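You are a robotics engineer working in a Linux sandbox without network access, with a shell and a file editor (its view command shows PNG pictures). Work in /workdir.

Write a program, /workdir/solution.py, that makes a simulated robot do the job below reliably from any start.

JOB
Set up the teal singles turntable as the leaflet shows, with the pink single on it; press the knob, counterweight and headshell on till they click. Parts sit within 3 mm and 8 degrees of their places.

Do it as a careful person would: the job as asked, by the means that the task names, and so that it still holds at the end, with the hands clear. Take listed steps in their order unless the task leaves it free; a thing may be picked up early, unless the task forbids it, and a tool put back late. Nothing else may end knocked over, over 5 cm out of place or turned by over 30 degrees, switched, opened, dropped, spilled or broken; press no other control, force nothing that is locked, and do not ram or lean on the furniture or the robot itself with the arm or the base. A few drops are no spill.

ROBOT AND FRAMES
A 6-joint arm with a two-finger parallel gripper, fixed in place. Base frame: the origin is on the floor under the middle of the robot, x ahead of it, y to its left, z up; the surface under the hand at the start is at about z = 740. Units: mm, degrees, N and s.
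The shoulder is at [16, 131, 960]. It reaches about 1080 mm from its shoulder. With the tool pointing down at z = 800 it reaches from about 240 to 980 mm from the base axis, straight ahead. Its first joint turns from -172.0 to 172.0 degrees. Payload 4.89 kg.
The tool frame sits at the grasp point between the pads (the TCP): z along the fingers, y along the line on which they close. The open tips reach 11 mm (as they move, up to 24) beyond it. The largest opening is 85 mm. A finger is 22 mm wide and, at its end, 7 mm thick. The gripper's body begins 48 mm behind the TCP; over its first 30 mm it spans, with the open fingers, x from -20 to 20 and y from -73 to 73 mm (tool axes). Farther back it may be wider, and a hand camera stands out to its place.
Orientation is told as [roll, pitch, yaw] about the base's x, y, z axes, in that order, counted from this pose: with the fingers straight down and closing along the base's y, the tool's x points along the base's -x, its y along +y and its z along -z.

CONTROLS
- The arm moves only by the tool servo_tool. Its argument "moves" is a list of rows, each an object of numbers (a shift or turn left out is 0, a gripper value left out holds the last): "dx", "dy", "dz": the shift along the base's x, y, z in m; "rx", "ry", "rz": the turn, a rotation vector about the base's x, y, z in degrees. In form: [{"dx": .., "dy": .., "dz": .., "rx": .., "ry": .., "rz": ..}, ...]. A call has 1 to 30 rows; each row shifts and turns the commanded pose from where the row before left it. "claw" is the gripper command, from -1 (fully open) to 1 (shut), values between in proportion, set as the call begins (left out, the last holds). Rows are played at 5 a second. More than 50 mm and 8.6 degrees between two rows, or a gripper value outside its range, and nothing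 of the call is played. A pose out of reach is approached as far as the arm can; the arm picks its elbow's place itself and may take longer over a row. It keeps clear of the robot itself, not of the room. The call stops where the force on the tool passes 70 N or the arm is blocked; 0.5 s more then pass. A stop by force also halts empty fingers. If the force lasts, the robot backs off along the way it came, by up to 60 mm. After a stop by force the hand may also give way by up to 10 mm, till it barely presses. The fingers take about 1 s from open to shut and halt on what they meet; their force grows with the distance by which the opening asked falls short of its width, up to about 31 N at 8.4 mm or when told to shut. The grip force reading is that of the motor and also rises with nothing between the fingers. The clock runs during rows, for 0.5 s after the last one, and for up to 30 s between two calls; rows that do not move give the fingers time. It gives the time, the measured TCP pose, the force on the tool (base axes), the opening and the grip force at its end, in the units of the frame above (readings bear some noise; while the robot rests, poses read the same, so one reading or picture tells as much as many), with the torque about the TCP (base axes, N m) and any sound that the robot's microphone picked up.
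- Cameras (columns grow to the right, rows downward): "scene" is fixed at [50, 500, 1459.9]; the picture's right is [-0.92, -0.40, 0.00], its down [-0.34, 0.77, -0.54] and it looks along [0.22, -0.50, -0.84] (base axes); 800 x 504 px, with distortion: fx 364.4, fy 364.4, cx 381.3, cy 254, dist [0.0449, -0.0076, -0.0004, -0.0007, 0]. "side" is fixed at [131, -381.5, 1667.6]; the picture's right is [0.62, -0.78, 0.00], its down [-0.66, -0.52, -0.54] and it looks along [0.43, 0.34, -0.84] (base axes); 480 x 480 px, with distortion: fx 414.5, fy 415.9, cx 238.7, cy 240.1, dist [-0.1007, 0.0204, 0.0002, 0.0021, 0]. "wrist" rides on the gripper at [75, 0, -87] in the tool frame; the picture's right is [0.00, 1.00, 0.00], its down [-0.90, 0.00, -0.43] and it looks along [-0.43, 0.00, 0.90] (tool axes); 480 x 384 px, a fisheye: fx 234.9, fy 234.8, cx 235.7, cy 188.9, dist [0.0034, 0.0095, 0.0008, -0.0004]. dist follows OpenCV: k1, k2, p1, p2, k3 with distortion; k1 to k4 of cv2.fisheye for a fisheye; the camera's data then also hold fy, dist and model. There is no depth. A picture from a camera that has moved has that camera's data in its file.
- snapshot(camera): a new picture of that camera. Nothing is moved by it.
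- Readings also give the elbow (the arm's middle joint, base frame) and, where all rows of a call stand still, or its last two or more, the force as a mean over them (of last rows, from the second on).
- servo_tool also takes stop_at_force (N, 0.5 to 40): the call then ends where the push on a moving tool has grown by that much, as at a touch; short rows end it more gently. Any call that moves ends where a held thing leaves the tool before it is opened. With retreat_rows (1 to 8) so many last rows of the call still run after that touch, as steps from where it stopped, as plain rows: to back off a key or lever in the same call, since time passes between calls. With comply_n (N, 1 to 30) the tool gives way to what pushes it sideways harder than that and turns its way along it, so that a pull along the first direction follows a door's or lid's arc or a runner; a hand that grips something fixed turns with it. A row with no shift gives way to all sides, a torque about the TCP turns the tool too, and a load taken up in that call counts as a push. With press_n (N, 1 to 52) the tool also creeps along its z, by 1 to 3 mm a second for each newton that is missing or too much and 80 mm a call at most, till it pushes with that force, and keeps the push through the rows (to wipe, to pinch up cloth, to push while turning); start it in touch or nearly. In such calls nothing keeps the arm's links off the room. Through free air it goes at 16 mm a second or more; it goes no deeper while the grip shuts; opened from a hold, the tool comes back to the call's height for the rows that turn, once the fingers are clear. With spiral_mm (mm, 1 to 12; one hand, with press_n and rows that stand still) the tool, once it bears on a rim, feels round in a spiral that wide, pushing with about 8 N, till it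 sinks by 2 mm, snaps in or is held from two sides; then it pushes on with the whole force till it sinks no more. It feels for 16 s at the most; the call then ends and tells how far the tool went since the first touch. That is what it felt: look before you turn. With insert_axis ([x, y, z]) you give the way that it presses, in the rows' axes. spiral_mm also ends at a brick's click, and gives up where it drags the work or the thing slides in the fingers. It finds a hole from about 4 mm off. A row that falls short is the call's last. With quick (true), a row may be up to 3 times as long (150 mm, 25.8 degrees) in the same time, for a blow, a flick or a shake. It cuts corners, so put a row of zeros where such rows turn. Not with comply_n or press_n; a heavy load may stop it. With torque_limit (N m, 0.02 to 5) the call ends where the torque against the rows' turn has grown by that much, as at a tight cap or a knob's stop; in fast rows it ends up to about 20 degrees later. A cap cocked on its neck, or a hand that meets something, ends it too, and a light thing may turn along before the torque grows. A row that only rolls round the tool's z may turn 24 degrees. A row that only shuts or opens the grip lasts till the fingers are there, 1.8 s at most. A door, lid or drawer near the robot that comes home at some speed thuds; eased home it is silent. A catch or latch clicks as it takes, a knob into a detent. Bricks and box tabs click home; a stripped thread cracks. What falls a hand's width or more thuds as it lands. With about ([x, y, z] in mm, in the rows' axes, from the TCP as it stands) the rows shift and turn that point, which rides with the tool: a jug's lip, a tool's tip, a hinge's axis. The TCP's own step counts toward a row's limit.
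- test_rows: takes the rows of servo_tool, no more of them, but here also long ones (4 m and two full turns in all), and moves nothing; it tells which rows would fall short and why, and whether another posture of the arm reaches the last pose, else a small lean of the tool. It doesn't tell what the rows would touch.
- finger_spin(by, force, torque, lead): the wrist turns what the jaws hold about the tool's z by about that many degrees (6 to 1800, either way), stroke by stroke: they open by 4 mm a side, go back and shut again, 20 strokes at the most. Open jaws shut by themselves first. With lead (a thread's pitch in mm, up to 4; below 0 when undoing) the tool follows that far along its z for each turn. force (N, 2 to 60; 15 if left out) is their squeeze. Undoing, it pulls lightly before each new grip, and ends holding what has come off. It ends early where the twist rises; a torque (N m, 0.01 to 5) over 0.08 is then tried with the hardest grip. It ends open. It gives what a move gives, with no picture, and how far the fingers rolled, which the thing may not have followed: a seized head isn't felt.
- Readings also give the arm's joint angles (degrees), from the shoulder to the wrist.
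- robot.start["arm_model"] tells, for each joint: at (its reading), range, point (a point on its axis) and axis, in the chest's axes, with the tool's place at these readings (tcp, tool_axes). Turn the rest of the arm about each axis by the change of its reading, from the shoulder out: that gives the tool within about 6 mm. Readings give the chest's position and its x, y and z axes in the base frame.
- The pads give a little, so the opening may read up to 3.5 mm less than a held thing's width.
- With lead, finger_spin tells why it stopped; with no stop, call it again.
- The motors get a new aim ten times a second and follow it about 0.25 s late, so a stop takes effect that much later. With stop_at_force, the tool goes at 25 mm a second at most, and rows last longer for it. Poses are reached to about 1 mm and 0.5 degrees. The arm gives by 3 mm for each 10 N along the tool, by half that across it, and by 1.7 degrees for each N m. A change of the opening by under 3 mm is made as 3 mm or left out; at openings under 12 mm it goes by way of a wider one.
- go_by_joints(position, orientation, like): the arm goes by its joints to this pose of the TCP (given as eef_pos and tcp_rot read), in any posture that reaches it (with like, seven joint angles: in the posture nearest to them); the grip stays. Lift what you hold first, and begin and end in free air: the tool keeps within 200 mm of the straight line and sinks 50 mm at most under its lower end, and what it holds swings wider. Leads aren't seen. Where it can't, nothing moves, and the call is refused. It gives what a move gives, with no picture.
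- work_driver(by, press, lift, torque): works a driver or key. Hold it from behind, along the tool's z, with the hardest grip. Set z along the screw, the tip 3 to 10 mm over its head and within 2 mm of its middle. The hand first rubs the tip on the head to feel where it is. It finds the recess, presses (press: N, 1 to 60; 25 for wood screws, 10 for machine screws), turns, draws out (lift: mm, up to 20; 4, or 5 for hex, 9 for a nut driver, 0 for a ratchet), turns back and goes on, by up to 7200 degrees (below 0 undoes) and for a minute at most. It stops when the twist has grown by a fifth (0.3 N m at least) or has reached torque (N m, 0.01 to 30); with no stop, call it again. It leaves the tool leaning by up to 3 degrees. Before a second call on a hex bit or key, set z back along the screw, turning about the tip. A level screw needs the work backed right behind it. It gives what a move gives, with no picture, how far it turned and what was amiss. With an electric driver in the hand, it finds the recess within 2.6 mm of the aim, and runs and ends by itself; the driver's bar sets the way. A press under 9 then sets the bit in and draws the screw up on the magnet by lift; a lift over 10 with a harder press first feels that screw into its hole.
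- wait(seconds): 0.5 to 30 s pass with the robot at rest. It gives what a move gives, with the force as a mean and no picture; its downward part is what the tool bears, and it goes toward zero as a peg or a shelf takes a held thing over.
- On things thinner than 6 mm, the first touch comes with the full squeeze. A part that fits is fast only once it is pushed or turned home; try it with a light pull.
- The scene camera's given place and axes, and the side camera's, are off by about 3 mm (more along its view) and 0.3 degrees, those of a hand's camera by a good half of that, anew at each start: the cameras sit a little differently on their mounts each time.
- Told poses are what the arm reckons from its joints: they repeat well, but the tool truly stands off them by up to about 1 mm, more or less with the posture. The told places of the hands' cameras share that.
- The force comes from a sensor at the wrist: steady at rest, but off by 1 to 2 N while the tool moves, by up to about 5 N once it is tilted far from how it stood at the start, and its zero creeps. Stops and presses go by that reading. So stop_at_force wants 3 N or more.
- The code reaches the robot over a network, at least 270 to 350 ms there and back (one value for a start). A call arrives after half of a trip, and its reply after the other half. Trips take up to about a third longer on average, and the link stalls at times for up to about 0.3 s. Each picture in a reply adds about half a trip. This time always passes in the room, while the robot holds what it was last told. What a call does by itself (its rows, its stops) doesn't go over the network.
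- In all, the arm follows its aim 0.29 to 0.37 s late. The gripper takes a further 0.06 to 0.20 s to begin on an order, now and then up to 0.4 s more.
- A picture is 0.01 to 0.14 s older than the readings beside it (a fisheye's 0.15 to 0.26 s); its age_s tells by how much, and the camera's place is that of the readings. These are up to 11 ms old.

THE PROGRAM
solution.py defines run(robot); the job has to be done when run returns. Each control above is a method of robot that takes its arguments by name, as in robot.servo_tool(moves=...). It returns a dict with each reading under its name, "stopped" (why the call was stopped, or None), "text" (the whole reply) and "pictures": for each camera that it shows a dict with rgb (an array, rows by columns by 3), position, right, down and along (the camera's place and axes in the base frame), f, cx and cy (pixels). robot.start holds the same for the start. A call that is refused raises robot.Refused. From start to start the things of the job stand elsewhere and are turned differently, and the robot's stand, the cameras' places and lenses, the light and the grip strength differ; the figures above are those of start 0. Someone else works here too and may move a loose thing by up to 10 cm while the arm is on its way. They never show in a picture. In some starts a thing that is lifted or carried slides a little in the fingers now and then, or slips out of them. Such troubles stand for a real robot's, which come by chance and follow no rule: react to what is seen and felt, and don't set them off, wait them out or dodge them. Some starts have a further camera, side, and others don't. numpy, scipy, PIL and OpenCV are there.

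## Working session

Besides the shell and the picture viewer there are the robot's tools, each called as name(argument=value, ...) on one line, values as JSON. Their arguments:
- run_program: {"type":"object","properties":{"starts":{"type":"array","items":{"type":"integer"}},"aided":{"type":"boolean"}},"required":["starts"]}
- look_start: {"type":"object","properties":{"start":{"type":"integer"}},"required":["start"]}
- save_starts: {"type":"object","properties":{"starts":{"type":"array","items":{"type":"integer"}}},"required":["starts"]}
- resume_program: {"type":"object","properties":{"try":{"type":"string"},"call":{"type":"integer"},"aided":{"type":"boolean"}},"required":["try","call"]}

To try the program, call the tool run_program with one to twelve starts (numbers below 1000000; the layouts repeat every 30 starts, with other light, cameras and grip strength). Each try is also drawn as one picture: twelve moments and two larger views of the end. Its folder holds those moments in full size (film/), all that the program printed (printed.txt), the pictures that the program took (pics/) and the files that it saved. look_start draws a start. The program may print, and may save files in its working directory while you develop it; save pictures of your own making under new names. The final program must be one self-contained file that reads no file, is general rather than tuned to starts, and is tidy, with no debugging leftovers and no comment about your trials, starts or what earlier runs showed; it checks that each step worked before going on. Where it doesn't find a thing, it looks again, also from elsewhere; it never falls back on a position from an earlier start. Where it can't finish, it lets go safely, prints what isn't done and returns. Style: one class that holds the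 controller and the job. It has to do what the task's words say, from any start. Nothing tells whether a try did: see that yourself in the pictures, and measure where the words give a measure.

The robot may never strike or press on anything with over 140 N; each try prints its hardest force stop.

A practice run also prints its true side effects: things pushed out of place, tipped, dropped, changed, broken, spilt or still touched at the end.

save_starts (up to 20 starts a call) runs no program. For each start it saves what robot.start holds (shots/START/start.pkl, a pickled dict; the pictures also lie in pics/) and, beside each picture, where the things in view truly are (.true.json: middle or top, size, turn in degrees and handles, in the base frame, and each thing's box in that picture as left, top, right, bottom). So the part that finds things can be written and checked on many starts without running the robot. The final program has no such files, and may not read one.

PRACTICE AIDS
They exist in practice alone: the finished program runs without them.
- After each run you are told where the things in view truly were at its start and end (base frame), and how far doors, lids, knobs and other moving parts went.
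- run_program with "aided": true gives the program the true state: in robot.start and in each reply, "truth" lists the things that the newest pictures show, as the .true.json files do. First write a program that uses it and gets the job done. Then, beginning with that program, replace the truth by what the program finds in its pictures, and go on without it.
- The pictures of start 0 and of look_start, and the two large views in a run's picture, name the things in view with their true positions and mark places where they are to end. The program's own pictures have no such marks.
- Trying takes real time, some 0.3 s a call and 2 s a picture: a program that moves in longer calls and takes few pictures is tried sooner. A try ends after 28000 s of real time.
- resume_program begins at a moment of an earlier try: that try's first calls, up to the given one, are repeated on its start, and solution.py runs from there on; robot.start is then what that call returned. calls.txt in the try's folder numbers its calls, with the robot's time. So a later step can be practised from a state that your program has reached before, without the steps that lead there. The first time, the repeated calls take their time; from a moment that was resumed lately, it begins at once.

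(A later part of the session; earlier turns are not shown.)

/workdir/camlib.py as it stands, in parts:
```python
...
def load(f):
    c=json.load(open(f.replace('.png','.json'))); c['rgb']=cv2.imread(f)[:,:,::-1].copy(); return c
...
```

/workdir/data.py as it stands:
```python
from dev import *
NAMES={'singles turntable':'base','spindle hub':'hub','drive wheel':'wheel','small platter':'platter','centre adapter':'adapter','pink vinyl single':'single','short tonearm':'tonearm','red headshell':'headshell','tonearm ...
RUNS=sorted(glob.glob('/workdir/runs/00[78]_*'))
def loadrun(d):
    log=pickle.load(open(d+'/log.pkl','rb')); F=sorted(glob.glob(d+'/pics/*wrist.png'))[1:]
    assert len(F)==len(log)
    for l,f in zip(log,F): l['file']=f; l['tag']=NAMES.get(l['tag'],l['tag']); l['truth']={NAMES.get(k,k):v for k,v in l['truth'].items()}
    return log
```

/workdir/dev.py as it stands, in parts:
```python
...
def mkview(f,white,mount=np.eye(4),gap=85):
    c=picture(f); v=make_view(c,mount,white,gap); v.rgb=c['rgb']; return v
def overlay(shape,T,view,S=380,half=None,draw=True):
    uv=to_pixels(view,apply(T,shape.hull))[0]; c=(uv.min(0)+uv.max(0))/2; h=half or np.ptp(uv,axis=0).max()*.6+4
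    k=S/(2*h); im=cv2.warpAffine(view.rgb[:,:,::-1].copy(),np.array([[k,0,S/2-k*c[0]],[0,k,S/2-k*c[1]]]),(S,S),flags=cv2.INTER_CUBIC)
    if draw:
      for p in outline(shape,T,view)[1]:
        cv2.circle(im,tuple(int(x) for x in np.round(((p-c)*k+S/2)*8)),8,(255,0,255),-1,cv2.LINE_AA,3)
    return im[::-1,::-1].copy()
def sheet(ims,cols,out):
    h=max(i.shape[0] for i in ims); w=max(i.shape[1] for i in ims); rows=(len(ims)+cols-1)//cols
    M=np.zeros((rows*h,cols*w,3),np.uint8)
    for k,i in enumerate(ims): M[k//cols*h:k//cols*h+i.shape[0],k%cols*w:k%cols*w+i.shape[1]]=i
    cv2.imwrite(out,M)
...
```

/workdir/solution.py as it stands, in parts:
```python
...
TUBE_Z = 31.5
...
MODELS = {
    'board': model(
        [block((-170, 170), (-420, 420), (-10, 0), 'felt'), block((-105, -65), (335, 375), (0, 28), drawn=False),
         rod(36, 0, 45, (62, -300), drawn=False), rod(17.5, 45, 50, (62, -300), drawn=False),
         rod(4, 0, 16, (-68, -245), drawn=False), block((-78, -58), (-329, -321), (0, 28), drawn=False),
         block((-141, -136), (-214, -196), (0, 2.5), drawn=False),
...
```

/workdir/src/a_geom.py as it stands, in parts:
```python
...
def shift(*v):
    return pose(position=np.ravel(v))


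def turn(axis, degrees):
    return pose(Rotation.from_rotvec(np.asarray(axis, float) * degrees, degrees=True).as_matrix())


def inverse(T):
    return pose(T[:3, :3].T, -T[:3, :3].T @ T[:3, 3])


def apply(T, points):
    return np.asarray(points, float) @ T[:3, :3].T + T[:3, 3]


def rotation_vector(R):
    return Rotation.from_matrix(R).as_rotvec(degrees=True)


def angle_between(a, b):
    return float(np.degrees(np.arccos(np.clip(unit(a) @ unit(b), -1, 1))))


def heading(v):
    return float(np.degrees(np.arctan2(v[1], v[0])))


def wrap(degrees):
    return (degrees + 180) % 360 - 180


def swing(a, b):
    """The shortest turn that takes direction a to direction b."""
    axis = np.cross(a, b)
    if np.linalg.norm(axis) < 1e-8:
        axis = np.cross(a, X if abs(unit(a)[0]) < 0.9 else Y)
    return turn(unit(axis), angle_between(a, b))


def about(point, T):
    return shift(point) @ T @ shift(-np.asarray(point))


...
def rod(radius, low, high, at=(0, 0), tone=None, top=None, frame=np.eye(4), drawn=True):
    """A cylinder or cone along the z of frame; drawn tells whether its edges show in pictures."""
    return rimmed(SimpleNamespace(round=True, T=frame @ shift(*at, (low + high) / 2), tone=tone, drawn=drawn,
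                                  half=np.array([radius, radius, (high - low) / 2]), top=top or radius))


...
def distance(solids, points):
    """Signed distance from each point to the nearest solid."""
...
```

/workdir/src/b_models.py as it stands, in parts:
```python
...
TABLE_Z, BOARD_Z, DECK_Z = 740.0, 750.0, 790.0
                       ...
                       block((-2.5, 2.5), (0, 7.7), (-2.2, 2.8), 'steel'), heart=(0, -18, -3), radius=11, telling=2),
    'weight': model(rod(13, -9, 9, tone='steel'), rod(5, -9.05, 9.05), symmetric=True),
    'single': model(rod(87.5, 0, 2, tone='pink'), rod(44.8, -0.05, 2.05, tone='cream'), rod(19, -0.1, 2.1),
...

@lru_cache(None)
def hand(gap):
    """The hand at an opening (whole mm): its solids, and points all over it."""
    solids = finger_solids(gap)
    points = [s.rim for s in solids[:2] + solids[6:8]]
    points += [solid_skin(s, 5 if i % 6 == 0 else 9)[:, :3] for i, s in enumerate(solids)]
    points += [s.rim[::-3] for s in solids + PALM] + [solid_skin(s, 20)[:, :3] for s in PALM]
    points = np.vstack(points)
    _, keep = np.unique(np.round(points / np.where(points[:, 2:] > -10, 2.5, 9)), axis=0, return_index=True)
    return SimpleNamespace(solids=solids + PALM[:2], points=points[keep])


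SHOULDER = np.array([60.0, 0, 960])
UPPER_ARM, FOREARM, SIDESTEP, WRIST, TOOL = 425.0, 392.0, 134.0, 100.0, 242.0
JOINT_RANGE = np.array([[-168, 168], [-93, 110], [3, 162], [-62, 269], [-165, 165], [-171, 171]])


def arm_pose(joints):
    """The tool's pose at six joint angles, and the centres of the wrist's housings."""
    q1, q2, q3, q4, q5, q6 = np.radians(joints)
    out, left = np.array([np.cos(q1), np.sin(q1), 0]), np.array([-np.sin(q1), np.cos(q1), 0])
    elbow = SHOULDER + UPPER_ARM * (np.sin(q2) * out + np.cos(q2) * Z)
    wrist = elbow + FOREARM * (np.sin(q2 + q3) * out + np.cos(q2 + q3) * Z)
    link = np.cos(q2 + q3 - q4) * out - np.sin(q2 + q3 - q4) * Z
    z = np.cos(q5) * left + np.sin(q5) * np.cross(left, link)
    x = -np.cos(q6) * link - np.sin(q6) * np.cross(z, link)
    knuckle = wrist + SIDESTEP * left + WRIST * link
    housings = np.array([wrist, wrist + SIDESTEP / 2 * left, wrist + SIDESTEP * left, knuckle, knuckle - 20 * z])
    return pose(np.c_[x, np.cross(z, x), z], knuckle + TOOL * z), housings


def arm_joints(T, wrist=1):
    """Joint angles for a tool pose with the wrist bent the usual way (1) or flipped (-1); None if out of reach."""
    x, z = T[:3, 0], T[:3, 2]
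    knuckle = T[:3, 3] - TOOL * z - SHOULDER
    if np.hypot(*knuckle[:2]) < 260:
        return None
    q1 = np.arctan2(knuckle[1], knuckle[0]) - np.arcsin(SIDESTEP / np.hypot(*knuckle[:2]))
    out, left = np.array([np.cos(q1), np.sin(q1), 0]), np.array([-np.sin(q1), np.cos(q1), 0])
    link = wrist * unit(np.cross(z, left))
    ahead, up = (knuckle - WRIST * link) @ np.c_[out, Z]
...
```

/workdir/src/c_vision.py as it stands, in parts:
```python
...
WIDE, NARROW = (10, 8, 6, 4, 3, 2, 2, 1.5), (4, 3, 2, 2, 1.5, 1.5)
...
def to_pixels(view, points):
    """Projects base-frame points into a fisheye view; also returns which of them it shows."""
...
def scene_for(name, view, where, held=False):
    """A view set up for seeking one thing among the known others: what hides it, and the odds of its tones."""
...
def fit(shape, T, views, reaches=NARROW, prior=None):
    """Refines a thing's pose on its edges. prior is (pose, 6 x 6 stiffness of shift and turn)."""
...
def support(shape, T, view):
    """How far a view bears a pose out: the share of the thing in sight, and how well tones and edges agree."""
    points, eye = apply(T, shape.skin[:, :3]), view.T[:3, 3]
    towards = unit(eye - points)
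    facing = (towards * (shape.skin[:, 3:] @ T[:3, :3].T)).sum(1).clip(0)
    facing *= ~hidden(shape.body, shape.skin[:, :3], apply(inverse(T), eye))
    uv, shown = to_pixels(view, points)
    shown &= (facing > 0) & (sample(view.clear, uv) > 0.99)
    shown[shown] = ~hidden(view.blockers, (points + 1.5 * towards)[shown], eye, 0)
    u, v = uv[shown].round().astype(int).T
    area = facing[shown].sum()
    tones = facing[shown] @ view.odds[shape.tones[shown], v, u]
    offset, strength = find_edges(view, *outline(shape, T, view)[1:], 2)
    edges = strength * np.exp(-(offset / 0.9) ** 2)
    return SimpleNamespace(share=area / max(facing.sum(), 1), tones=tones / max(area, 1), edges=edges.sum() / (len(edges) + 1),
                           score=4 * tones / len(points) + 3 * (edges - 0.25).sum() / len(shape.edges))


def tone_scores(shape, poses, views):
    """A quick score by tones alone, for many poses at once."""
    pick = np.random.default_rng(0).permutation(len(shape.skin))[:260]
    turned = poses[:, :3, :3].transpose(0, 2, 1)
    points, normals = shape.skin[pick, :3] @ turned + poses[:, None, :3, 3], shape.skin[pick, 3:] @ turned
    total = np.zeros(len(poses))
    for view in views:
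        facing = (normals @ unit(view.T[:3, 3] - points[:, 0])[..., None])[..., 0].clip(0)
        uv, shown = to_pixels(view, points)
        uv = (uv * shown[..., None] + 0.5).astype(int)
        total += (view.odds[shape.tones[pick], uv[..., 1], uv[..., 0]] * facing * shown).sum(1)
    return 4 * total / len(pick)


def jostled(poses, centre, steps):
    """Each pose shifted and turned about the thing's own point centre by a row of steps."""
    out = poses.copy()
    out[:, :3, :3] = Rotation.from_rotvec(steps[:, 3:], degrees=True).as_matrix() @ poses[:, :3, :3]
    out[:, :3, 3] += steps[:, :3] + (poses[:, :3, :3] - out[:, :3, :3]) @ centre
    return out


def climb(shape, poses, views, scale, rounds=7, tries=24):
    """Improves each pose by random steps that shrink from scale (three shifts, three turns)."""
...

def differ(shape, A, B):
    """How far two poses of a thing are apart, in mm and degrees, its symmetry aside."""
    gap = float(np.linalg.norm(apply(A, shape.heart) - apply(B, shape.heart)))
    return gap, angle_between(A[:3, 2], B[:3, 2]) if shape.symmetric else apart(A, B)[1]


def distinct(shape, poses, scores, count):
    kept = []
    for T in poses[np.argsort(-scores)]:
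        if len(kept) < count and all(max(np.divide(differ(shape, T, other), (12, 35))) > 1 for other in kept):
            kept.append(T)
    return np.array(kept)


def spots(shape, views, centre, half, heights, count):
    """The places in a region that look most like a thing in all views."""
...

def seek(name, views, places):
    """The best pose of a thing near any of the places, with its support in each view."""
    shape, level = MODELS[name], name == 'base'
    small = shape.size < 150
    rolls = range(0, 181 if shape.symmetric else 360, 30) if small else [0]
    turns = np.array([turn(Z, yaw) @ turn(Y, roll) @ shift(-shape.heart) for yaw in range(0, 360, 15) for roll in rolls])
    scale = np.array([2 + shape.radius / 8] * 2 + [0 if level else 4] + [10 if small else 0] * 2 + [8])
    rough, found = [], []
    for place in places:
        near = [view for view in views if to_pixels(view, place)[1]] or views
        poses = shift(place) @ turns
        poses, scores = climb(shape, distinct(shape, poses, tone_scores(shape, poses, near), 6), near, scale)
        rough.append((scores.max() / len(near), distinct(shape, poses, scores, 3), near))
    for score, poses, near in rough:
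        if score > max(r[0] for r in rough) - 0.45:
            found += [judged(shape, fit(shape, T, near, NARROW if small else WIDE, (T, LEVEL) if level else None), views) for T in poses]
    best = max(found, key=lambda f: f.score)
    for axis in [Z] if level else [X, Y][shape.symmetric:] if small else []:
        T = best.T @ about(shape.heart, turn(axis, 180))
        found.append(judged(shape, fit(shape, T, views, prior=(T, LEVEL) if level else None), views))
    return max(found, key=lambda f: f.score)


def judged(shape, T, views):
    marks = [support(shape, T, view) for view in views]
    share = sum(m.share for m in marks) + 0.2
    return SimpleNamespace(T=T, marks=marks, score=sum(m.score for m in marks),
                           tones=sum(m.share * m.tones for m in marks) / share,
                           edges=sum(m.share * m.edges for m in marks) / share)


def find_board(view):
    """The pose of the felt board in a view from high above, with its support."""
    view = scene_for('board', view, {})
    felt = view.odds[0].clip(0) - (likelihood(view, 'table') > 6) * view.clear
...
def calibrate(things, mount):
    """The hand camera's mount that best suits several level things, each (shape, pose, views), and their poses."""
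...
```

```bash
cd /workdir; python - <<'E'
s=open('src/c_vision.py').read()
i=s.index('def seek('); j=s.index('def judged')
s=s[:i]+'''def seek(name, views, places):
    """The poses of a thing near the places, the best for each place, with their support; the best comes first."""
    shape, level = MODELS[name], name == 'base'
    small = shape.size < 150
    rolls = range(0, 181 if shape.symmetric else 360, 30) if small else [0]
    turns = np.array([turn(Z, yaw) @ turn(Y, roll) @ shift(-shape.heart) for yaw in range(0, 360, 15) for roll in rolls])
    scale = np.array([2 + shape.radius / 8] * 2 + [0 if level else 4] + [8 if small else 0] * 2 + [8])

    def polished(T, reaches=NARROW):
        return judged(shape, fit(shape, T, near, reaches, (T, LEVEL) if level else None), views)

    results = []
    for place in places:
        near = [view for view in views if to_pixels(view, place)[1]] or views
        poses = shift(place) @ turns
        poses, scores = climb(shape, distinct(shape, poses, tone_scores(shape, poses, near), 8), near, scale)
        if results and scores.max() < 0.1 * len(near):
            continue
        starts = list(distinct(shape, poses, scores, 2 if shape.symmetric or not small else 5))
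        if small and shape.symmetric:
            middle = shift(apply(starts[0], shape.middle))
            starts += [middle @ swing(Z, axis) @ shift(-shape.middle) for axis in AXES]
        rough = sorted((polished(T, (4, 3, 2) if small else WIDE) for T in starts), key=lambda f: -f.score)[:3]
        found = [polished(f.T) for f in rough]
        best = max(found, key=lambda f: f.score)
        for axis in [Z] if level else [X, Y][shape.symmetric:] if small else []:
            found.append(polished(best.T @ about(shape.heart, turn(axis, 180))))
        found.sort(key=lambda f: -f.score)
        found[0].rivals = found[1:]
        results.append(found[0])
    return sorted(results, key=lambda f: -f.score)


'''+s[j:]
s=s.replace("LEVEL =","""AXES = [Z] + [(turn(Z, yaw) @ turn(Y, tilt))[:3, 2] for tilt, count in ((40, 6), (90, 3))
              for yaw in range(0, 60 * count, 60)]
LEVEL =""")
s=s.replace("4 * tones / len(points) + 3 * (edges - 0.25).sum() / len(shape.edges)","2 * (tones - 0.15 * area) / len(points) + 3 * (edges - 0.2).sum() / (len(shape.edges) + 20)")
open('src/c_vision.py','w').write(s)
E
cat > t7.py <<'E'
from data import *
from multiprocessing import Pool
def setup(k):
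  log=loadrun(RUNS[k]); tr=log[5]['truth']|{}
  for n,t in log[-1]['truth'].items(): tr.setdefault(n,t)
  W,white,mount=pickle.load(open(RUNS[k]+'/W.pkl','rb'))
  V=[mkview(l['file'],white) for l in log]
  for n in list(W):
    if n!='board' and np.linalg.norm(apply(W[n],MODELS[n].middle)-tr[n]['centre'])>16: del W[n]
  def sc(m,tags): return [scene_for(m,v,W) for v,l in zip(V,log) if l['tag'] in tags]
  for v in V: v.T=v.told@mount
  W['base'][2,3]=790;W['single'][2,3]=795;W['platter'][2,3]=750
  W['base']=fit(MODELS['base'],W['base'],sc('base',('base',)),WIDE,(W['base'],LEVEL))
  mount,ps=calibrate([(MODELS['deck'],W['base'],sc('base',('base',)))]+[(MODELS[m],W[m],sc(m,('survey','base'))) for m in ('single','platter')],mount)
  W.update(zip(('base','single','platter'),ps))
  for v in V: v.T=v.told@mount
  W['board']=fit(MODELS['board'],W['board'],sc('board',('survey',)),WIDE,(W['board'],LEVEL))
  return log,tr,W,V,mount,sc
def one(k):
  log,tr,W,V,mount,sc=setup(k); T0=time.time()
  o=f"{RUNS[k][-2:]} M{mount[:3,3].round(1)}{rotation_vector(mount[:3,:3]).round(1)}"+''.join(f" {(W[n][:2,3]-tr[m]['centre'][:2]).round(1)}" for n,m in (('board','beige felt board'),('base','base'),('single','single'),('platter','platter')))+'\n   '
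  ims=[]
  for n in ('adapter','hub','wheel','headshell','tonearm','weight','knob'):
    S=sc(n,(n,)); sh=MODELS[n]; t=[l for l in log if l['tag']==n][-1]['truth'][n]
    P=spots(sh,S,t['centre'][:2],(70,70),[748,758,770,783,797],1)
    b=seek(n,S,P)[0]; W[n]=b.T
    e=np.linalg.norm(apply(b.T,sh.middle)-t['centre']); tl=angle_between(b.T[:3,2],Z)-(t['tilt'] if n!='headshell' else 0)
    if n in('wheel','weight'): tl=min(tl,180-2*t['tilt']-tl,key=abs)
    riv=max([r.score for r in b.rivals if differ(sh,r.T,b.T)[1]>20])
    o+=f" |{n[:3]} {e:.1f}"+(f" T{tl:.0f}" if abs(tl)>2.5 else '')+(f" Y{wrap(heading(b.T[:3,0])-t['yaw']):.0f}" if n in('headshell','tonearm') and abs(wrap(heading(b.T[:3,0])-t['yaw']))>2.5 else '')+f" {b.tones*10:.0f}/{b.edges*10:.0f}"+(f" d{b.score-riv:.1f}" if n not in('wheel','weight') else '')
    if len(sys.argv)>1: ims+=[overlay(sh,b.T,v,S=250) for v in S]
  if ims: sheet(ims,6,f'v/s.png')
  pickle.dump((W,mount),open(RUNS[k]+'/W2.pkl','wb'))
  return o+f" {time.time()-T0:.0f}s"
if __name__=='__main__':
  for o in Pool(2).imap(one,[int(a) for a in sys.argv[1:]] or range(len(RUNS))): print(o)
E
export OMP_NUM_THREADS=1 OPENBLAS_NUM_THREADS=1; python t7.py 2>&1 | cut -c1-260
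```

```text
t1 M[-0.6 -2.2 -0.7][-0.   0.   0.2] [ 0.2 -0.2] [0.1 0.1] [-0.1  0.1] [-0.9  0. ]
    |ada 0.3 6/6 d1.1 |hub 0.5 4/4 d0.2 |whe 0.5 5/6 |hea 0.3 5/4 d1.3 |ton 14.7 T-10 Y18 1/2 d0.3 |wei 0.3 5/4 |kno 0.7 6/5 d0.4 6s
12 M[ 1.5 -1.8  1.6][-0.3  0.  -0.1] [-0.   0.1] [-0.4  0.2] [-0.4  0.6] [-1.2  0.6]
    |ada 0.6 8/5 d0.5 |hub 0.4 6/5 d0.2 |whe 0.5 4/5 |hea 0.7 5/4 d1.2 |ton 5.8 6/3 d1.9 |wei 0.9 T5 5/3 |kno 0.6 5/4 d0.4 5s
15 M[ 0.  -0.5 -0.5][-0.2 -0.   0.2] [-0.2  0.1] [-0.2  0.5] [-0.8  0.6] [-1.3  0.5]
    |ada 0.9 8/6 d0.8 |hub 0.6 5/5 d0.2 |whe 1.1 6/6 |hea 0.9 6/4 d1.4 |ton 18.4 T-85 Y-88 1/2 d1.0 |wei 1.9 T-23 4/2 |kno 0.9 5/4 d0.4 5s
24 M[ 1.2 -0.4 -2.5][-0.1  0.1  0. ] [-0.8 -0.7] [-0.5 -0.6] [-1.1 -0.3] [-1.4 -0.7]
    |ada 0.8 8/6 d0.5 |hub 0.9 7/4 d0.2 |whe 1.1 4/5 |hea 1.3 T3 6/4 d1.4 |ton 9.9 T-6 Y7 4/2 d0.4 |wei 0.7 T-64 4/2 |kno 0.9 4/4 d0.3 5s
t6 M[-1.4  0.7 -0.5][ 0.   0.  -0.1] [-1.4 -0.9] [-0.9 -0.4] [-1.2 -0.2] [-1.5 -1.1]
    |ada 0.8 8/5 d0.5 |hub 1.9 5/4 d0.3 |whe 0.6 3/5 |hea 0.8 T3 5/4 d1.1 |ton 4.7 8/4 d1.7 |wei 1.2 7/4 |kno 0.9 2/3 d0.2 6s
t8 M[ 0.4 -2.8  1.6][-0.   0.   0.1] [0.4 1.1] [0.3 1.2] [-0.5  0.7] [0.3 1. ]
    |ada 1.0 9/6 d0.8 |hub 0.6 7/5 d0.3 |whe 1.0 6/6 |hea 0.8 6/4 d1.5 |ton 14.5 T-78 Y89 4/3 d2.3 |wei 0.3 4/4 |kno 1.0 6/5 d0.3 7s
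32 M[-1.8 -2.  -0.4][-0.   0.3 -0.2] [-0.1 -0.1] [-0.2  0.5] [-0.5  0.7] [-0.8  0.4]
    |ada 0.6 8/6 d0.8 |hub 0.6 7/5 d0.2 |whe 0.5 5/6 |hea 0.8 5/4 d1.5 |ton 9.2 T-11 Y-7 1/2 d0.3 |wei 2.6 T25 3/1 |kno 1.2 7/4 d0.3 7s
35 M[ 1.   0.5 -0.8][-0.1 -0.  -0. ] [0.7 0.4] [0.1 0.8] [0.1 1.1] [-1.  1.]
    |ada 0.8 6/5 d0.6 |hub 0.6 4/4 d0.1 |whe 0.5 4/6 |hea 0.8 T3 5/4 d1.6 |ton 4.3 7/4 d2.2 |wei 0.7 6/4 |kno 1.0 4/4 d0.3 6s
40 M[ 0.2 -2.3 -3. ][-0.3  0.1  0.1] [ 1.3 -1.1] [ 0.3 -0.2] [-0.1 -1.1] [ 0.5 -1.1]
    |ada 0.5 9/6 d0.8 |hub 0.5 7/5 d0.3 |whe 0.7 5/6 |hea 0.6 T3 6/4 d0.9 |ton 17.8 T-87 Y91 4/3 d2.2 |wei 3.7 T-48 4/2 |kno 0.8 4/5 d0.4 5s
41 M[-0.8  0.4 -1.9][ 0. -0. -0.] [-1.  -1.1] [-0.6 -0.5] [-1.7 -0.9] [-1.5 -1.7]
    |ada 1.2 8/6 d0.7 |hub 1.1 4/4 d0.2 |whe 1.1 4/5 |hea 1.1 T3 5/4 d1.1 |ton 6.6 T-5 Y5 5/2 d1.4 |wei 2.8 T49 3/2 |kno 1.0 7/4 d0.4 5s
46 M[ 0.9 -0.1 -2.2][-0.2  0.1 -0.2] [-0.9 -1.5] [-1.  -0.8] [-2.  -1.1] [-1.4 -1.3]
    |ada 1.1 9/6 d0.5 |hub 1.2 7/4 d0.2 |whe 1.2 4/6 |hea 1.8 5/4 d1.4 |ton 18.4 T-84 Y-90 4/3 d2.7 |wei 1.6 5/3 |kno 1.5 8/4 d0.4 5s
49 M[0.6 0.7 3.3][-0.4 -0.1 -0. ] [-0.4  0.9] [-0.2  0.9] [-0.6  1.1] [-1.4  1.1]
    |ada 1.0 8/6 d0.6 |hub 1.0 7/5 d0.3 |whe 0.4 4/6 |hea 1.2 5/4 d1.1 |ton 5.9 6/4 d2.1 |wei 1.1 4/4 |kno 1.1 7/5 d0.4 5s
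52 M[ 1.8 -0.5  0.6][-0.2  0.3 -0. ] [ 1.1 -0.3] [ 0.6 -0.1] [ 0.7 -0.1] [0.3 0. ]
    |ada 0.6 8/6 d0.7 |hub 0.7 7/5 d0.3 |whe 0.7 6/7 |hea 0.6 6/4 d1.8 |ton 6.0 T-4 Y4 3/2 d0.5 |wei 1.7 T-21 4/2 |kno 1.1 7/5 d0.4 5s
55 M[-1.4 -2.2 -1.6][-0.1  0.1  0.1] [ 0.6 -1. ] [ 0.4 -0.2] [-0.3 -1.1] [ 0.4 -0.9]
    |ada 0.7 6/6 d0.7 |hub 0.4 4/4 d0.2 |whe 0.5 4/6 |hea 0.9 6/4 d1.2 |ton 5.9 T-4 Y-4 4/2 d1.2 |wei 3.7 T46 4/1 |kno 0.6 2/5 d0.3 4s
57 M[ 0.8  0.2 -1.4][-0.3  0.1 -0.2] [1.1 0.7] [0.5 0.9] [1.1 0.7] [-0.2  1.4]
    |ada 1.3 6/6 d0.7 |hub 1.1 7/5 d0.2 |whe 0.7 4/5 |hea 0.3 T3 6/4 d1.2 |ton 10.9 T-9 Y11 4/2 d0.7 |wei 0.9 6/4 |kno 3.8 T119 2/1 d0.0 5s
59 M[ 1.6 -1.5 -1.5][-0.2  0.  -0.1] [0.1 0. ] [0.3 0.3] [-0.2  0.8] [-0.6  0.6]
    |ada 0.5 8/6 d0.6 |hub 0.5 7/5 d0.2 |whe 0.6 4/6 |hea 0.3 5/4 d1.8 |ton 5.6 8/5 d2.4 |wei 1.7 4/1 |kno 0.8 T-3 8/5 d0.2 5s
```

```bash
cd /workdir; cat > t8.py <<'E'
from t7 import *
ims=[]
for a in sys.argv[1:]:
  k,n=a.split(':'); k=[i for i,r in enumerate(RUNS) if r.endswith('start'+k)][0]
  log=loadrun(RUNS[k]); _,white,_=pickle.load(open(RUNS[k]+'/W.pkl','rb')); W,mount=pickle.load(open(RUNS[k]+'/W2.pkl','rb'))
  S=[scene_for(n,mkview(l['file'],white,mount),W) for l in log if l['tag']==n]
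  ims+=[overlay(MODELS[n],W[n],v,S=260) for v in S]
  for v in S[:3]:
    o=np.stack([v.odds[i%len(v.odds)] for i in (0,1,1)],-1); v.rgb=(o*127+128).astype(np.uint8); ims.append(overlay(MODELS[n],W[n],v,S=260,draw=False))
sheet(ims,6,'v/s.png')
E
python t8.py 1:tonearm 8:tonearm 32:tonearm 24:weight 55:weight 57:knob
```

```text
(no output)
```

View /workdir/v/s.png

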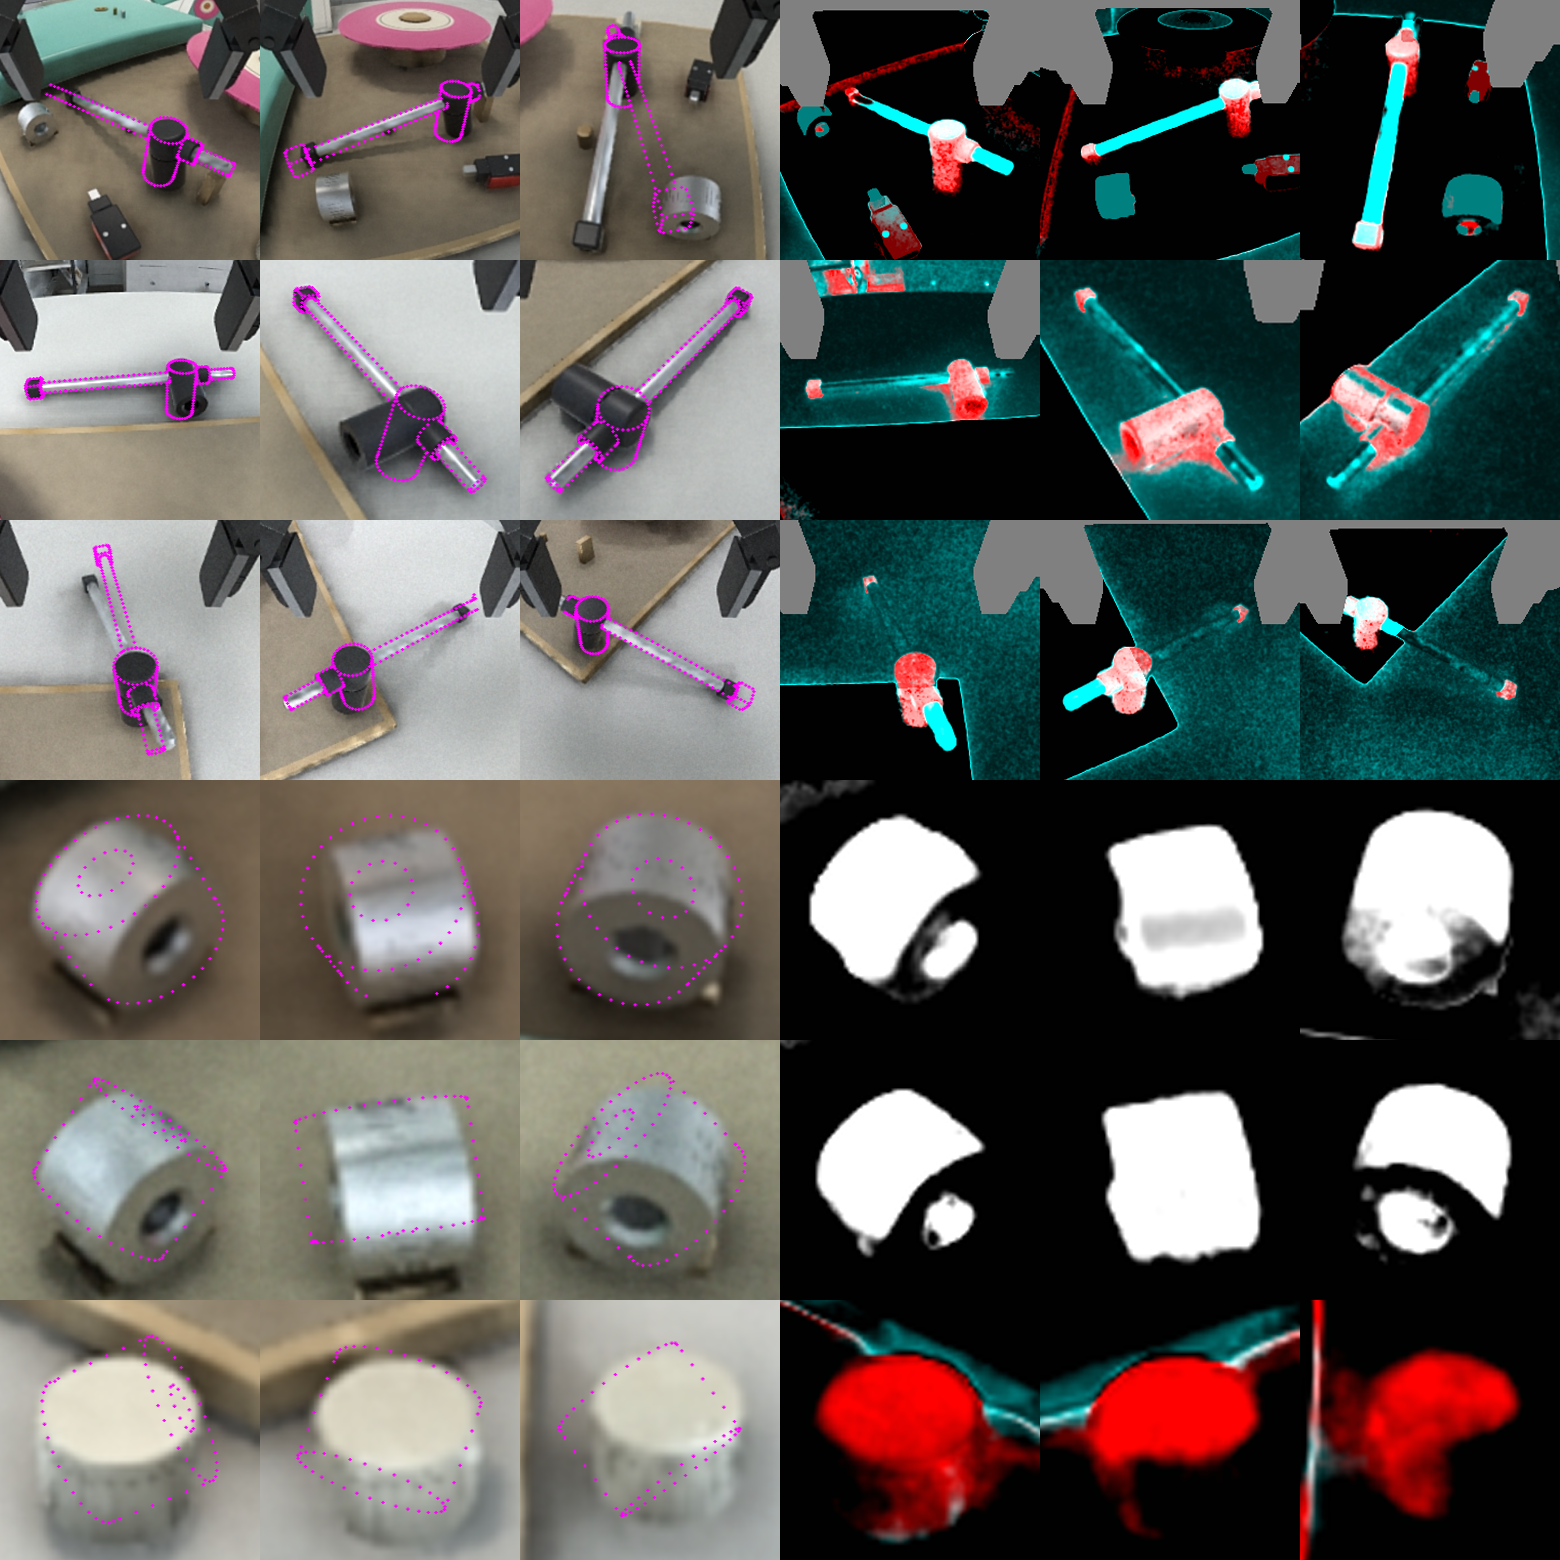

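```bash
cd /workdir; python - <<'E'
s=open('src/c_vision.py').read()
i=s.index('def jostled('); j=s.index('def differ(')
s=s[:i]+'''def climb(shape, poses, views, free, rounds=8, tries=24):
    """Improves each pose by random steps that shrink; free weighs the three shifts and the three turns."""
    rng = np.random.default_rng(1)
    arms = np.sqrt((np.cross((shape.hull - shape.heart)[:, None], np.eye(3)) ** 2).sum(2).mean(0))
    scale = (2.5 + shape.radius / 10) * np.r_[1, 1, 1, np.degrees(1.3 / arms)] * free
    for k in range(rounds):
        steps = rng.normal(size=(len(poses) * tries, 6)) * scale * 0.8 ** k * (rng.random((len(poses) * tries, 6)) < 0.5)
        steps[::tries] = 0
        trials = np.repeat(poses, tries, 0)
        turned = trials[:, :3, :3] @ Rotation.from_rotvec(steps[:, 3:], degrees=True).as_matrix()
        trials[:, :3, 3] += steps[:, :3] + (trials[:, :3, :3] - turned) @ shape.heart
        trials[:, :3, :3] = turned
        scores = tone_scores(shape, trials, views).reshape(-1, tries)
        poses = trials[scores.argmax(1) + tries * np.arange(len(poses))]
    return poses, scores.max(1)


def settled(shape, T, solids):
    """The pose lowered from a little above until the thing meets the table or one of the solids."""
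    T = shift(0, 0, 12) @ T
    for _ in range(5):
        points = apply(T, shape.hull[::3])
        T = shift(0, 0, -min(distance(solids, points).min(), points[:, 2].min() - TABLE_Z)) @ T
    return T


'''+s[j:]
i=s.index('def seek('); j=s.index('def judged')
s=s[:i]+'''@lru_cache(None)
def attitudes(name):
    """The ways a thing may lie, as poses with its heart at the origin."""
    shape, long = MODELS[name], name == 'tonearm'
    rolls = range(0, 181, 30) if shape.symmetric else range(0, 360, 45)
    leans = np.array([turn(X, pitch) @ turn(Y, roll) @ shift(-shape.heart) for roll in (rolls if shape.size < 150 else [0])
                      for pitch in ((-12, -5, 0, 6, 13, 19) if long else [0])])
    return np.vstack([turn(Z, yaw) @ leans for yaw in range(0, 360, 6 if long else 15)])


def seek(name, views, places):
    """The best pose of a thing near each of the places, with its support; the best of them comes first."""
    shape, level = MODELS[name], name == 'base'
    small = shape.size < 150

    def polished(T, reaches=NARROW):
        return judged(shape, fit(shape, T, near, reaches, (T, LEVEL) if level else None), views)

    results = []
    for place in places:
        near = [view for view in views if to_pixels(view, place)[1]] or views
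        poses = shift(place) @ attitudes(name)
        poses = distinct(shape, poses, tone_scores(shape, poses, near, 130), 6 if shape.symmetric else 12)
        poses, scores = climb(shape, poses, near, (1, 1, not level, small, small, 1))
        if results and scores.max() < 0.1 * len(near):
            continue
        starts = list(distinct(shape, poses, scores, 2 if shape.symmetric or not small else 5))
        if small and shape.symmetric:
            middle = shift(apply(starts[0], shape.middle))
            starts += [settled(shape, middle @ swing(Z, axis) @ shift(-shape.middle), near[0].blockers) for axis in AXES]
        rough = sorted((polished(T, (5, 4, 3) if small else WIDE) for T in starts), key=lambda f: -f.score)[:3]
        found = [polished(f.T) for f in rough]
        best = max(found, key=lambda f: f.score)
        for axis in [Z] if level else [X, Y][shape.symmetric:] if small else []:
            found.append(polished(best.T @ about(shape.heart, turn(axis, 180))))
        found.sort(key=lambda f: -f.score)
        found[0].rivals = found[1:]
        results.append(found[0])
    return sorted(results, key=lambda f: -f.score)


'''+s[j:]
s=s.replace("""for tilt, count in ((40, 6), (90, 3))
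              for yaw in range(0, 60 * count, 60)]""","""for tilt, step in ((35, 60), (90, 30))
              for yaw in range(0, 6 * step, step)]""")
s=s.replace("def tone_scores(shape, poses, views):","def tone_scores(shape, poses, views, count=220):").replace("[:260]","[:count]")
s=s.replace("""    for T in poses[np.argsort(-scores)]:
        if len(kept) < count and all(max(np.divide(differ(shape, T, other), (12, 35))) > 1 for other in kept):""","""    for T in poses[np.argsort(-scores)[:150]]:
        if len(kept) < count and all(max(np.divide(differ(shape, T, other), (12, 20))) > 1 for other in kept):""")
open('src/c_vision.py','w').write(s)
s=open('src/b_models.py').read()
s=s.replace("rod(5, -9.05, 9.05), symmetric=True)","rod(5.2, -9.05, 9.05), symmetric=True)")
open('src/b_models.py','w').write(s)
s=open('t7.py').read()
s=s.replace("""    e=np.linalg.norm(apply(b.T,sh.middle)-t['centre'])""","""    if n=='tonearm': o+=f" {apply(inverse(b.T),t['centre']).round(1)}"
    e=np.linalg.norm(apply(b.T,sh.middle)-t['centre'])""").replace("""+''.join(f" {(W[n][:2,3]-tr[m]['centre'][:2]).round(1)}" for n,m in (('board','beige felt board'),('base','base'),('single','single'),('platter','platter')))+'\\n   '""","").replace(""" M{mount[:3,3].round(1)}{rotation_vector(mount[:3,:3]).round(1)}""","")
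open('t7.py','w').write(s)
E
export OMP_NUM_THREADS=1 OPENBLAS_NUM_THREADS=1; python t7.py 2>&1 | cut -c1-260
```

```text
t1 |ada 0.3 6/6 d0.5 |hub 0.5 4/4 d0.2 |whe 0.5 5/6 |hea 0.3 5/4 d1.2 [  0.6 -42.4  20.7] |ton 5.4 7/4 d3.5 |wei 0.3 5/4 |kno 0.7 6/5 d0.4 6s
12 |ada 0.6 8/5 d0.5 |hub 0.4 6/5 d0.2 |whe 0.5 5/5 |hea 0.7 5/4 d1.1 [ -0.5 -42.   20.7] |ton 5.0 7/4 d3.2 |wei 0.9 T5 5/3 |kno 0.6 5/4 d0.4 6s
15 |ada 0.9 8/6 d0.7 |hub 0.6 5/5 d0.2 |whe 1.0 6/6 |hea 0.9 6/4 d1.4 [ -0.1 -40.7  23.6] |ton 5.2 T-81 Y-83 0/1 d0.3 |wei 0.7 4/4 |kno 0.9 5/4 d0.4 6s
24 |ada 0.8 8/5 d0.5 |hub 0.9 7/4 d0.2 |whe 1.2 4/5 |hea 1.3 T3 6/4 d1.2 [  0.2 -43.1  21.9] |ton 6.4 6/3 d2.2 |wei 1.2 5/4 |kno 0.9 4/4 d0.3 5s
t6 |ada 0.8 8/5 d0.4 |hub 1.9 5/4 d0.3 |whe 0.5 3/5 |hea 0.8 T3 5/4 d1.0 [  0.3 -41.6  21.1] |ton 4.7 8/4 d2.8 |wei 1.2 7/4 |kno 0.9 2/3 d0.2 6s
t8 |ada 1.0 9/6 d0.8 |hub 0.6 7/5 d0.3 |whe 1.0 6/6 |hea 0.8 6/4 d1.4 [  9.  -41.7  29.5] |ton 13.9 T-85 Y88 3/2 d1.6 |wei 0.4 3/4 |kno 0.9 6/5 d0.3 6s
multiprocessing.pool.RemoteTraceback: 
"""
Traceback (most recent call last):
  File "/workdir/t7.py", line 30, in one
    riv=max([r.score for r in b.rivals if differ(sh,r.T,b.T)[1]>20])
ValueError: max() iterable argument is empty
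"""

The above exception was the direct cause of the following exception:

Traceback (most recent call last):
  File "/workdir/t7.py", line 37, in <module>
    for o in Pool(2).imap(one,[int(a) for a in sys.argv[1:]] or range(len(RUNS))): print(o)
             ~~~~~~~~~~~~^^^^^^^^^^^^^^^^^^^^^^^^^^^^^^^^^^^^^^^^^^^^^^^^^^^^^^^^
ValueError: max() iterable argument is empty
```

```bash
cd /workdir; python - <<'E'
s=open('src/c_vision.py').read()
s=s.replace("""        for axis in [Z] if level else [X, Y][shape.symmetric:] if small else []:
            found.append(polished(best.T @ about(shape.heart, turn(axis, 180))))
""","""        found += [polished(best.T @ twin) for twin in twins(name)]
""")
s=s.replace("def seek(name","""def twins(name):
    \"\"\"Turns of a thing after which it may look much the same.\"\"\"
    shape = MODELS[name]
    if name == 'tonearm':
        return [about(TUBE_Z * Z, turn(Y, roll)) for roll in range(30, 360, 30)]
    axes = [Z] if name == 'base' else [] if shape.size > 150 else [X] if shape.symmetric else [X, Y, Z]
    return [about(shape.heart, turn(axis, 180)) for axis in axes]


def seek(name""")
s=s.replace("""        found.sort(key=lambda f: -f.score)
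""","""        found.append(polished(max(found, key=lambda f: f.score).T))
        found.sort(key=lambda f: -f.score)
""")
open('src/c_vision.py','w').write(s)
s=open('t7.py').read()
s=s.replace("riv=max([","riv=max([0]+[").replace("""    if n=='tonearm': o+=f" {apply(inverse(b.T),t['centre']).round(1)}"\n""","").replace("apply(b.T,sh.middle)-t['centre']","apply(b.T,sh.middle if n!='tonearm' else (0,-42,20.5))-t['centre']")
open('t7.py','w').write(s)
E
export OMP_NUM_THREADS=1 OPENBLAS_NUM_THREADS=1; python t7.py 2>&1 | cut -c1-260
```

```text
t1 |ada 0.3 6/6 d0.5 |hub 0.5 4/4 d0.2 |whe 0.5 5/6 |hea 0.3 5/4 d1.2 |ton 0.7 7/4 d1.6 |wei 0.3 5/4 |kno 0.7 6/5 d0.4 7s
12 |ada 0.6 8/5 d0.5 |hub 0.4 6/5 d0.2 |whe 0.5 5/5 |hea 0.7 5/4 d1.2 |ton 0.5 7/4 d1.5 |wei 0.9 T5 5/3 |kno 0.6 5/4 d0.4 7s
15 |ada 0.9 8/6 d0.8 |hub 0.6 5/5 d0.2 |whe 1.0 6/6 |hea 0.9 6/4 d1.4 |ton 11.1 T-32 Y-94 0/2 d-0.4 |wei 0.7 4/4 |kno 0.9 5/4 d0.4 7s
24 |ada 0.8 8/5 d0.5 |hub 0.9 7/4 d0.3 |whe 1.1 4/5 |hea 1.3 T3 6/4 d1.2 |ton 1.4 7/4 d1.7 |wei 1.2 5/4 |kno 1.0 4/4 d0.3 7s
t6 |ada 0.8 8/5 d0.4 |hub 1.9 5/4 d0.3 |whe 0.5 3/5 |hea 0.8 T3 5/4 d1.0 |ton 0.8 8/4 d0.8 |wei 1.2 7/4 |kno 0.9 2/3 d0.3 8s
t8 |ada 1.0 9/6 d0.8 |hub 0.6 7/5 d0.3 |whe 1.0 6/6 |hea 0.8 6/4 d1.4 |ton 1.1 Y-31 5/4 d1.6 |wei 0.5 3/4 |kno 1.0 6/5 d0.4 9s
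32 |ada 0.6 8/6 d0.8 |hub 0.6 7/5 d0.2 |whe 0.5 5/6 |hea 0.8 5/4 d1.3 |ton 1.2 4/4 d1.3 |wei 1.0 3/4 |kno 1.2 7/4 d0.4 8s
35 |ada 0.8 6/5 d0.7 |hub 0.6 4/4 d0.1 |whe 0.5 4/6 |hea 0.8 5/4 d1.2 |ton 0.8 7/4 d1.3 |wei 0.7 6/4 |kno 1.0 4/4 d0.3 8s
40 |ada 0.5 9/6 d0.7 |hub 0.5 7/5 d0.3 |whe 0.7 5/6 |hea 0.6 T3 6/4 d1.1 |ton 1.1 Y-19 5/4 d1.8 |wei 0.7 4/4 |kno 0.8 4/5 d0.4 7s
41 |ada 1.2 8/6 d0.7 |hub 1.0 4/4 d0.3 |whe 1.1 4/5 |hea 1.0 5/4 d1.0 |ton 1.0 7/4 d1.3 |wei 1.1 4/3 |kno 0.9 7/4 d0.4 7s
46 |ada 1.1 9/6 d0.5 |hub 1.2 7/4 d0.2 |whe 1.2 4/6 |hea 1.8 T3 5/4 d1.2 |ton 9.6 T-28 Y-59 0/1 d-0.8 |wei 3.0 T9 5/3 |kno 1.5 8/4 d0.4 6s
49 |ada 1.0 8/6 d0.7 |hub 1.0 7/5 d0.3 |whe 0.4 4/6 |hea 1.2 5/4 d1.1 |ton 0.9 6/4 d1.5 |wei 1.1 4/4 |kno 1.1 7/5 d0.4 7s
52 |ada 0.6 9/6 d0.8 |hub 0.7 7/5 d0.3 |whe 0.7 6/7 |hea 0.5 6/4 d1.4 |ton 1.0 6/4 d1.7 |wei 0.6 3/4 |kno 1.1 7/5 d0.4 7s
55 |ada 0.7 6/6 d0.6 |hub 0.4 4/4 d0.2 |whe 0.5 4/6 |hea 0.8 6/4 d1.2 |ton 0.6 5/4 d1.6 |wei 0.7 3/4 |kno 0.5 2/5 d0.3 6s
57 |ada 1.3 6/6 d0.7 |hub 1.1 7/5 d0.2 |whe 0.7 5/5 |hea 0.4 T3 6/4 d1.2 |ton 1.1 8/4 d1.4 |wei 0.9 6/4 |kno 1.2 1/4 d0.4 7s
59 |ada 0.5 8/6 d0.6 |hub 0.5 7/5 d0.2 |whe 0.6 4/6 |hea 0.3 5/4 d1.4 |ton 0.7 8/5 d1.4 |wei 0.4 4/3 |kno 0.8 T-3 8/5 d0.2 7s
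```

```bash
cd /workdir; python t8.py 15:tonearm 46:tonearm 46:weight 12:weight
```

```text
(no output)
```

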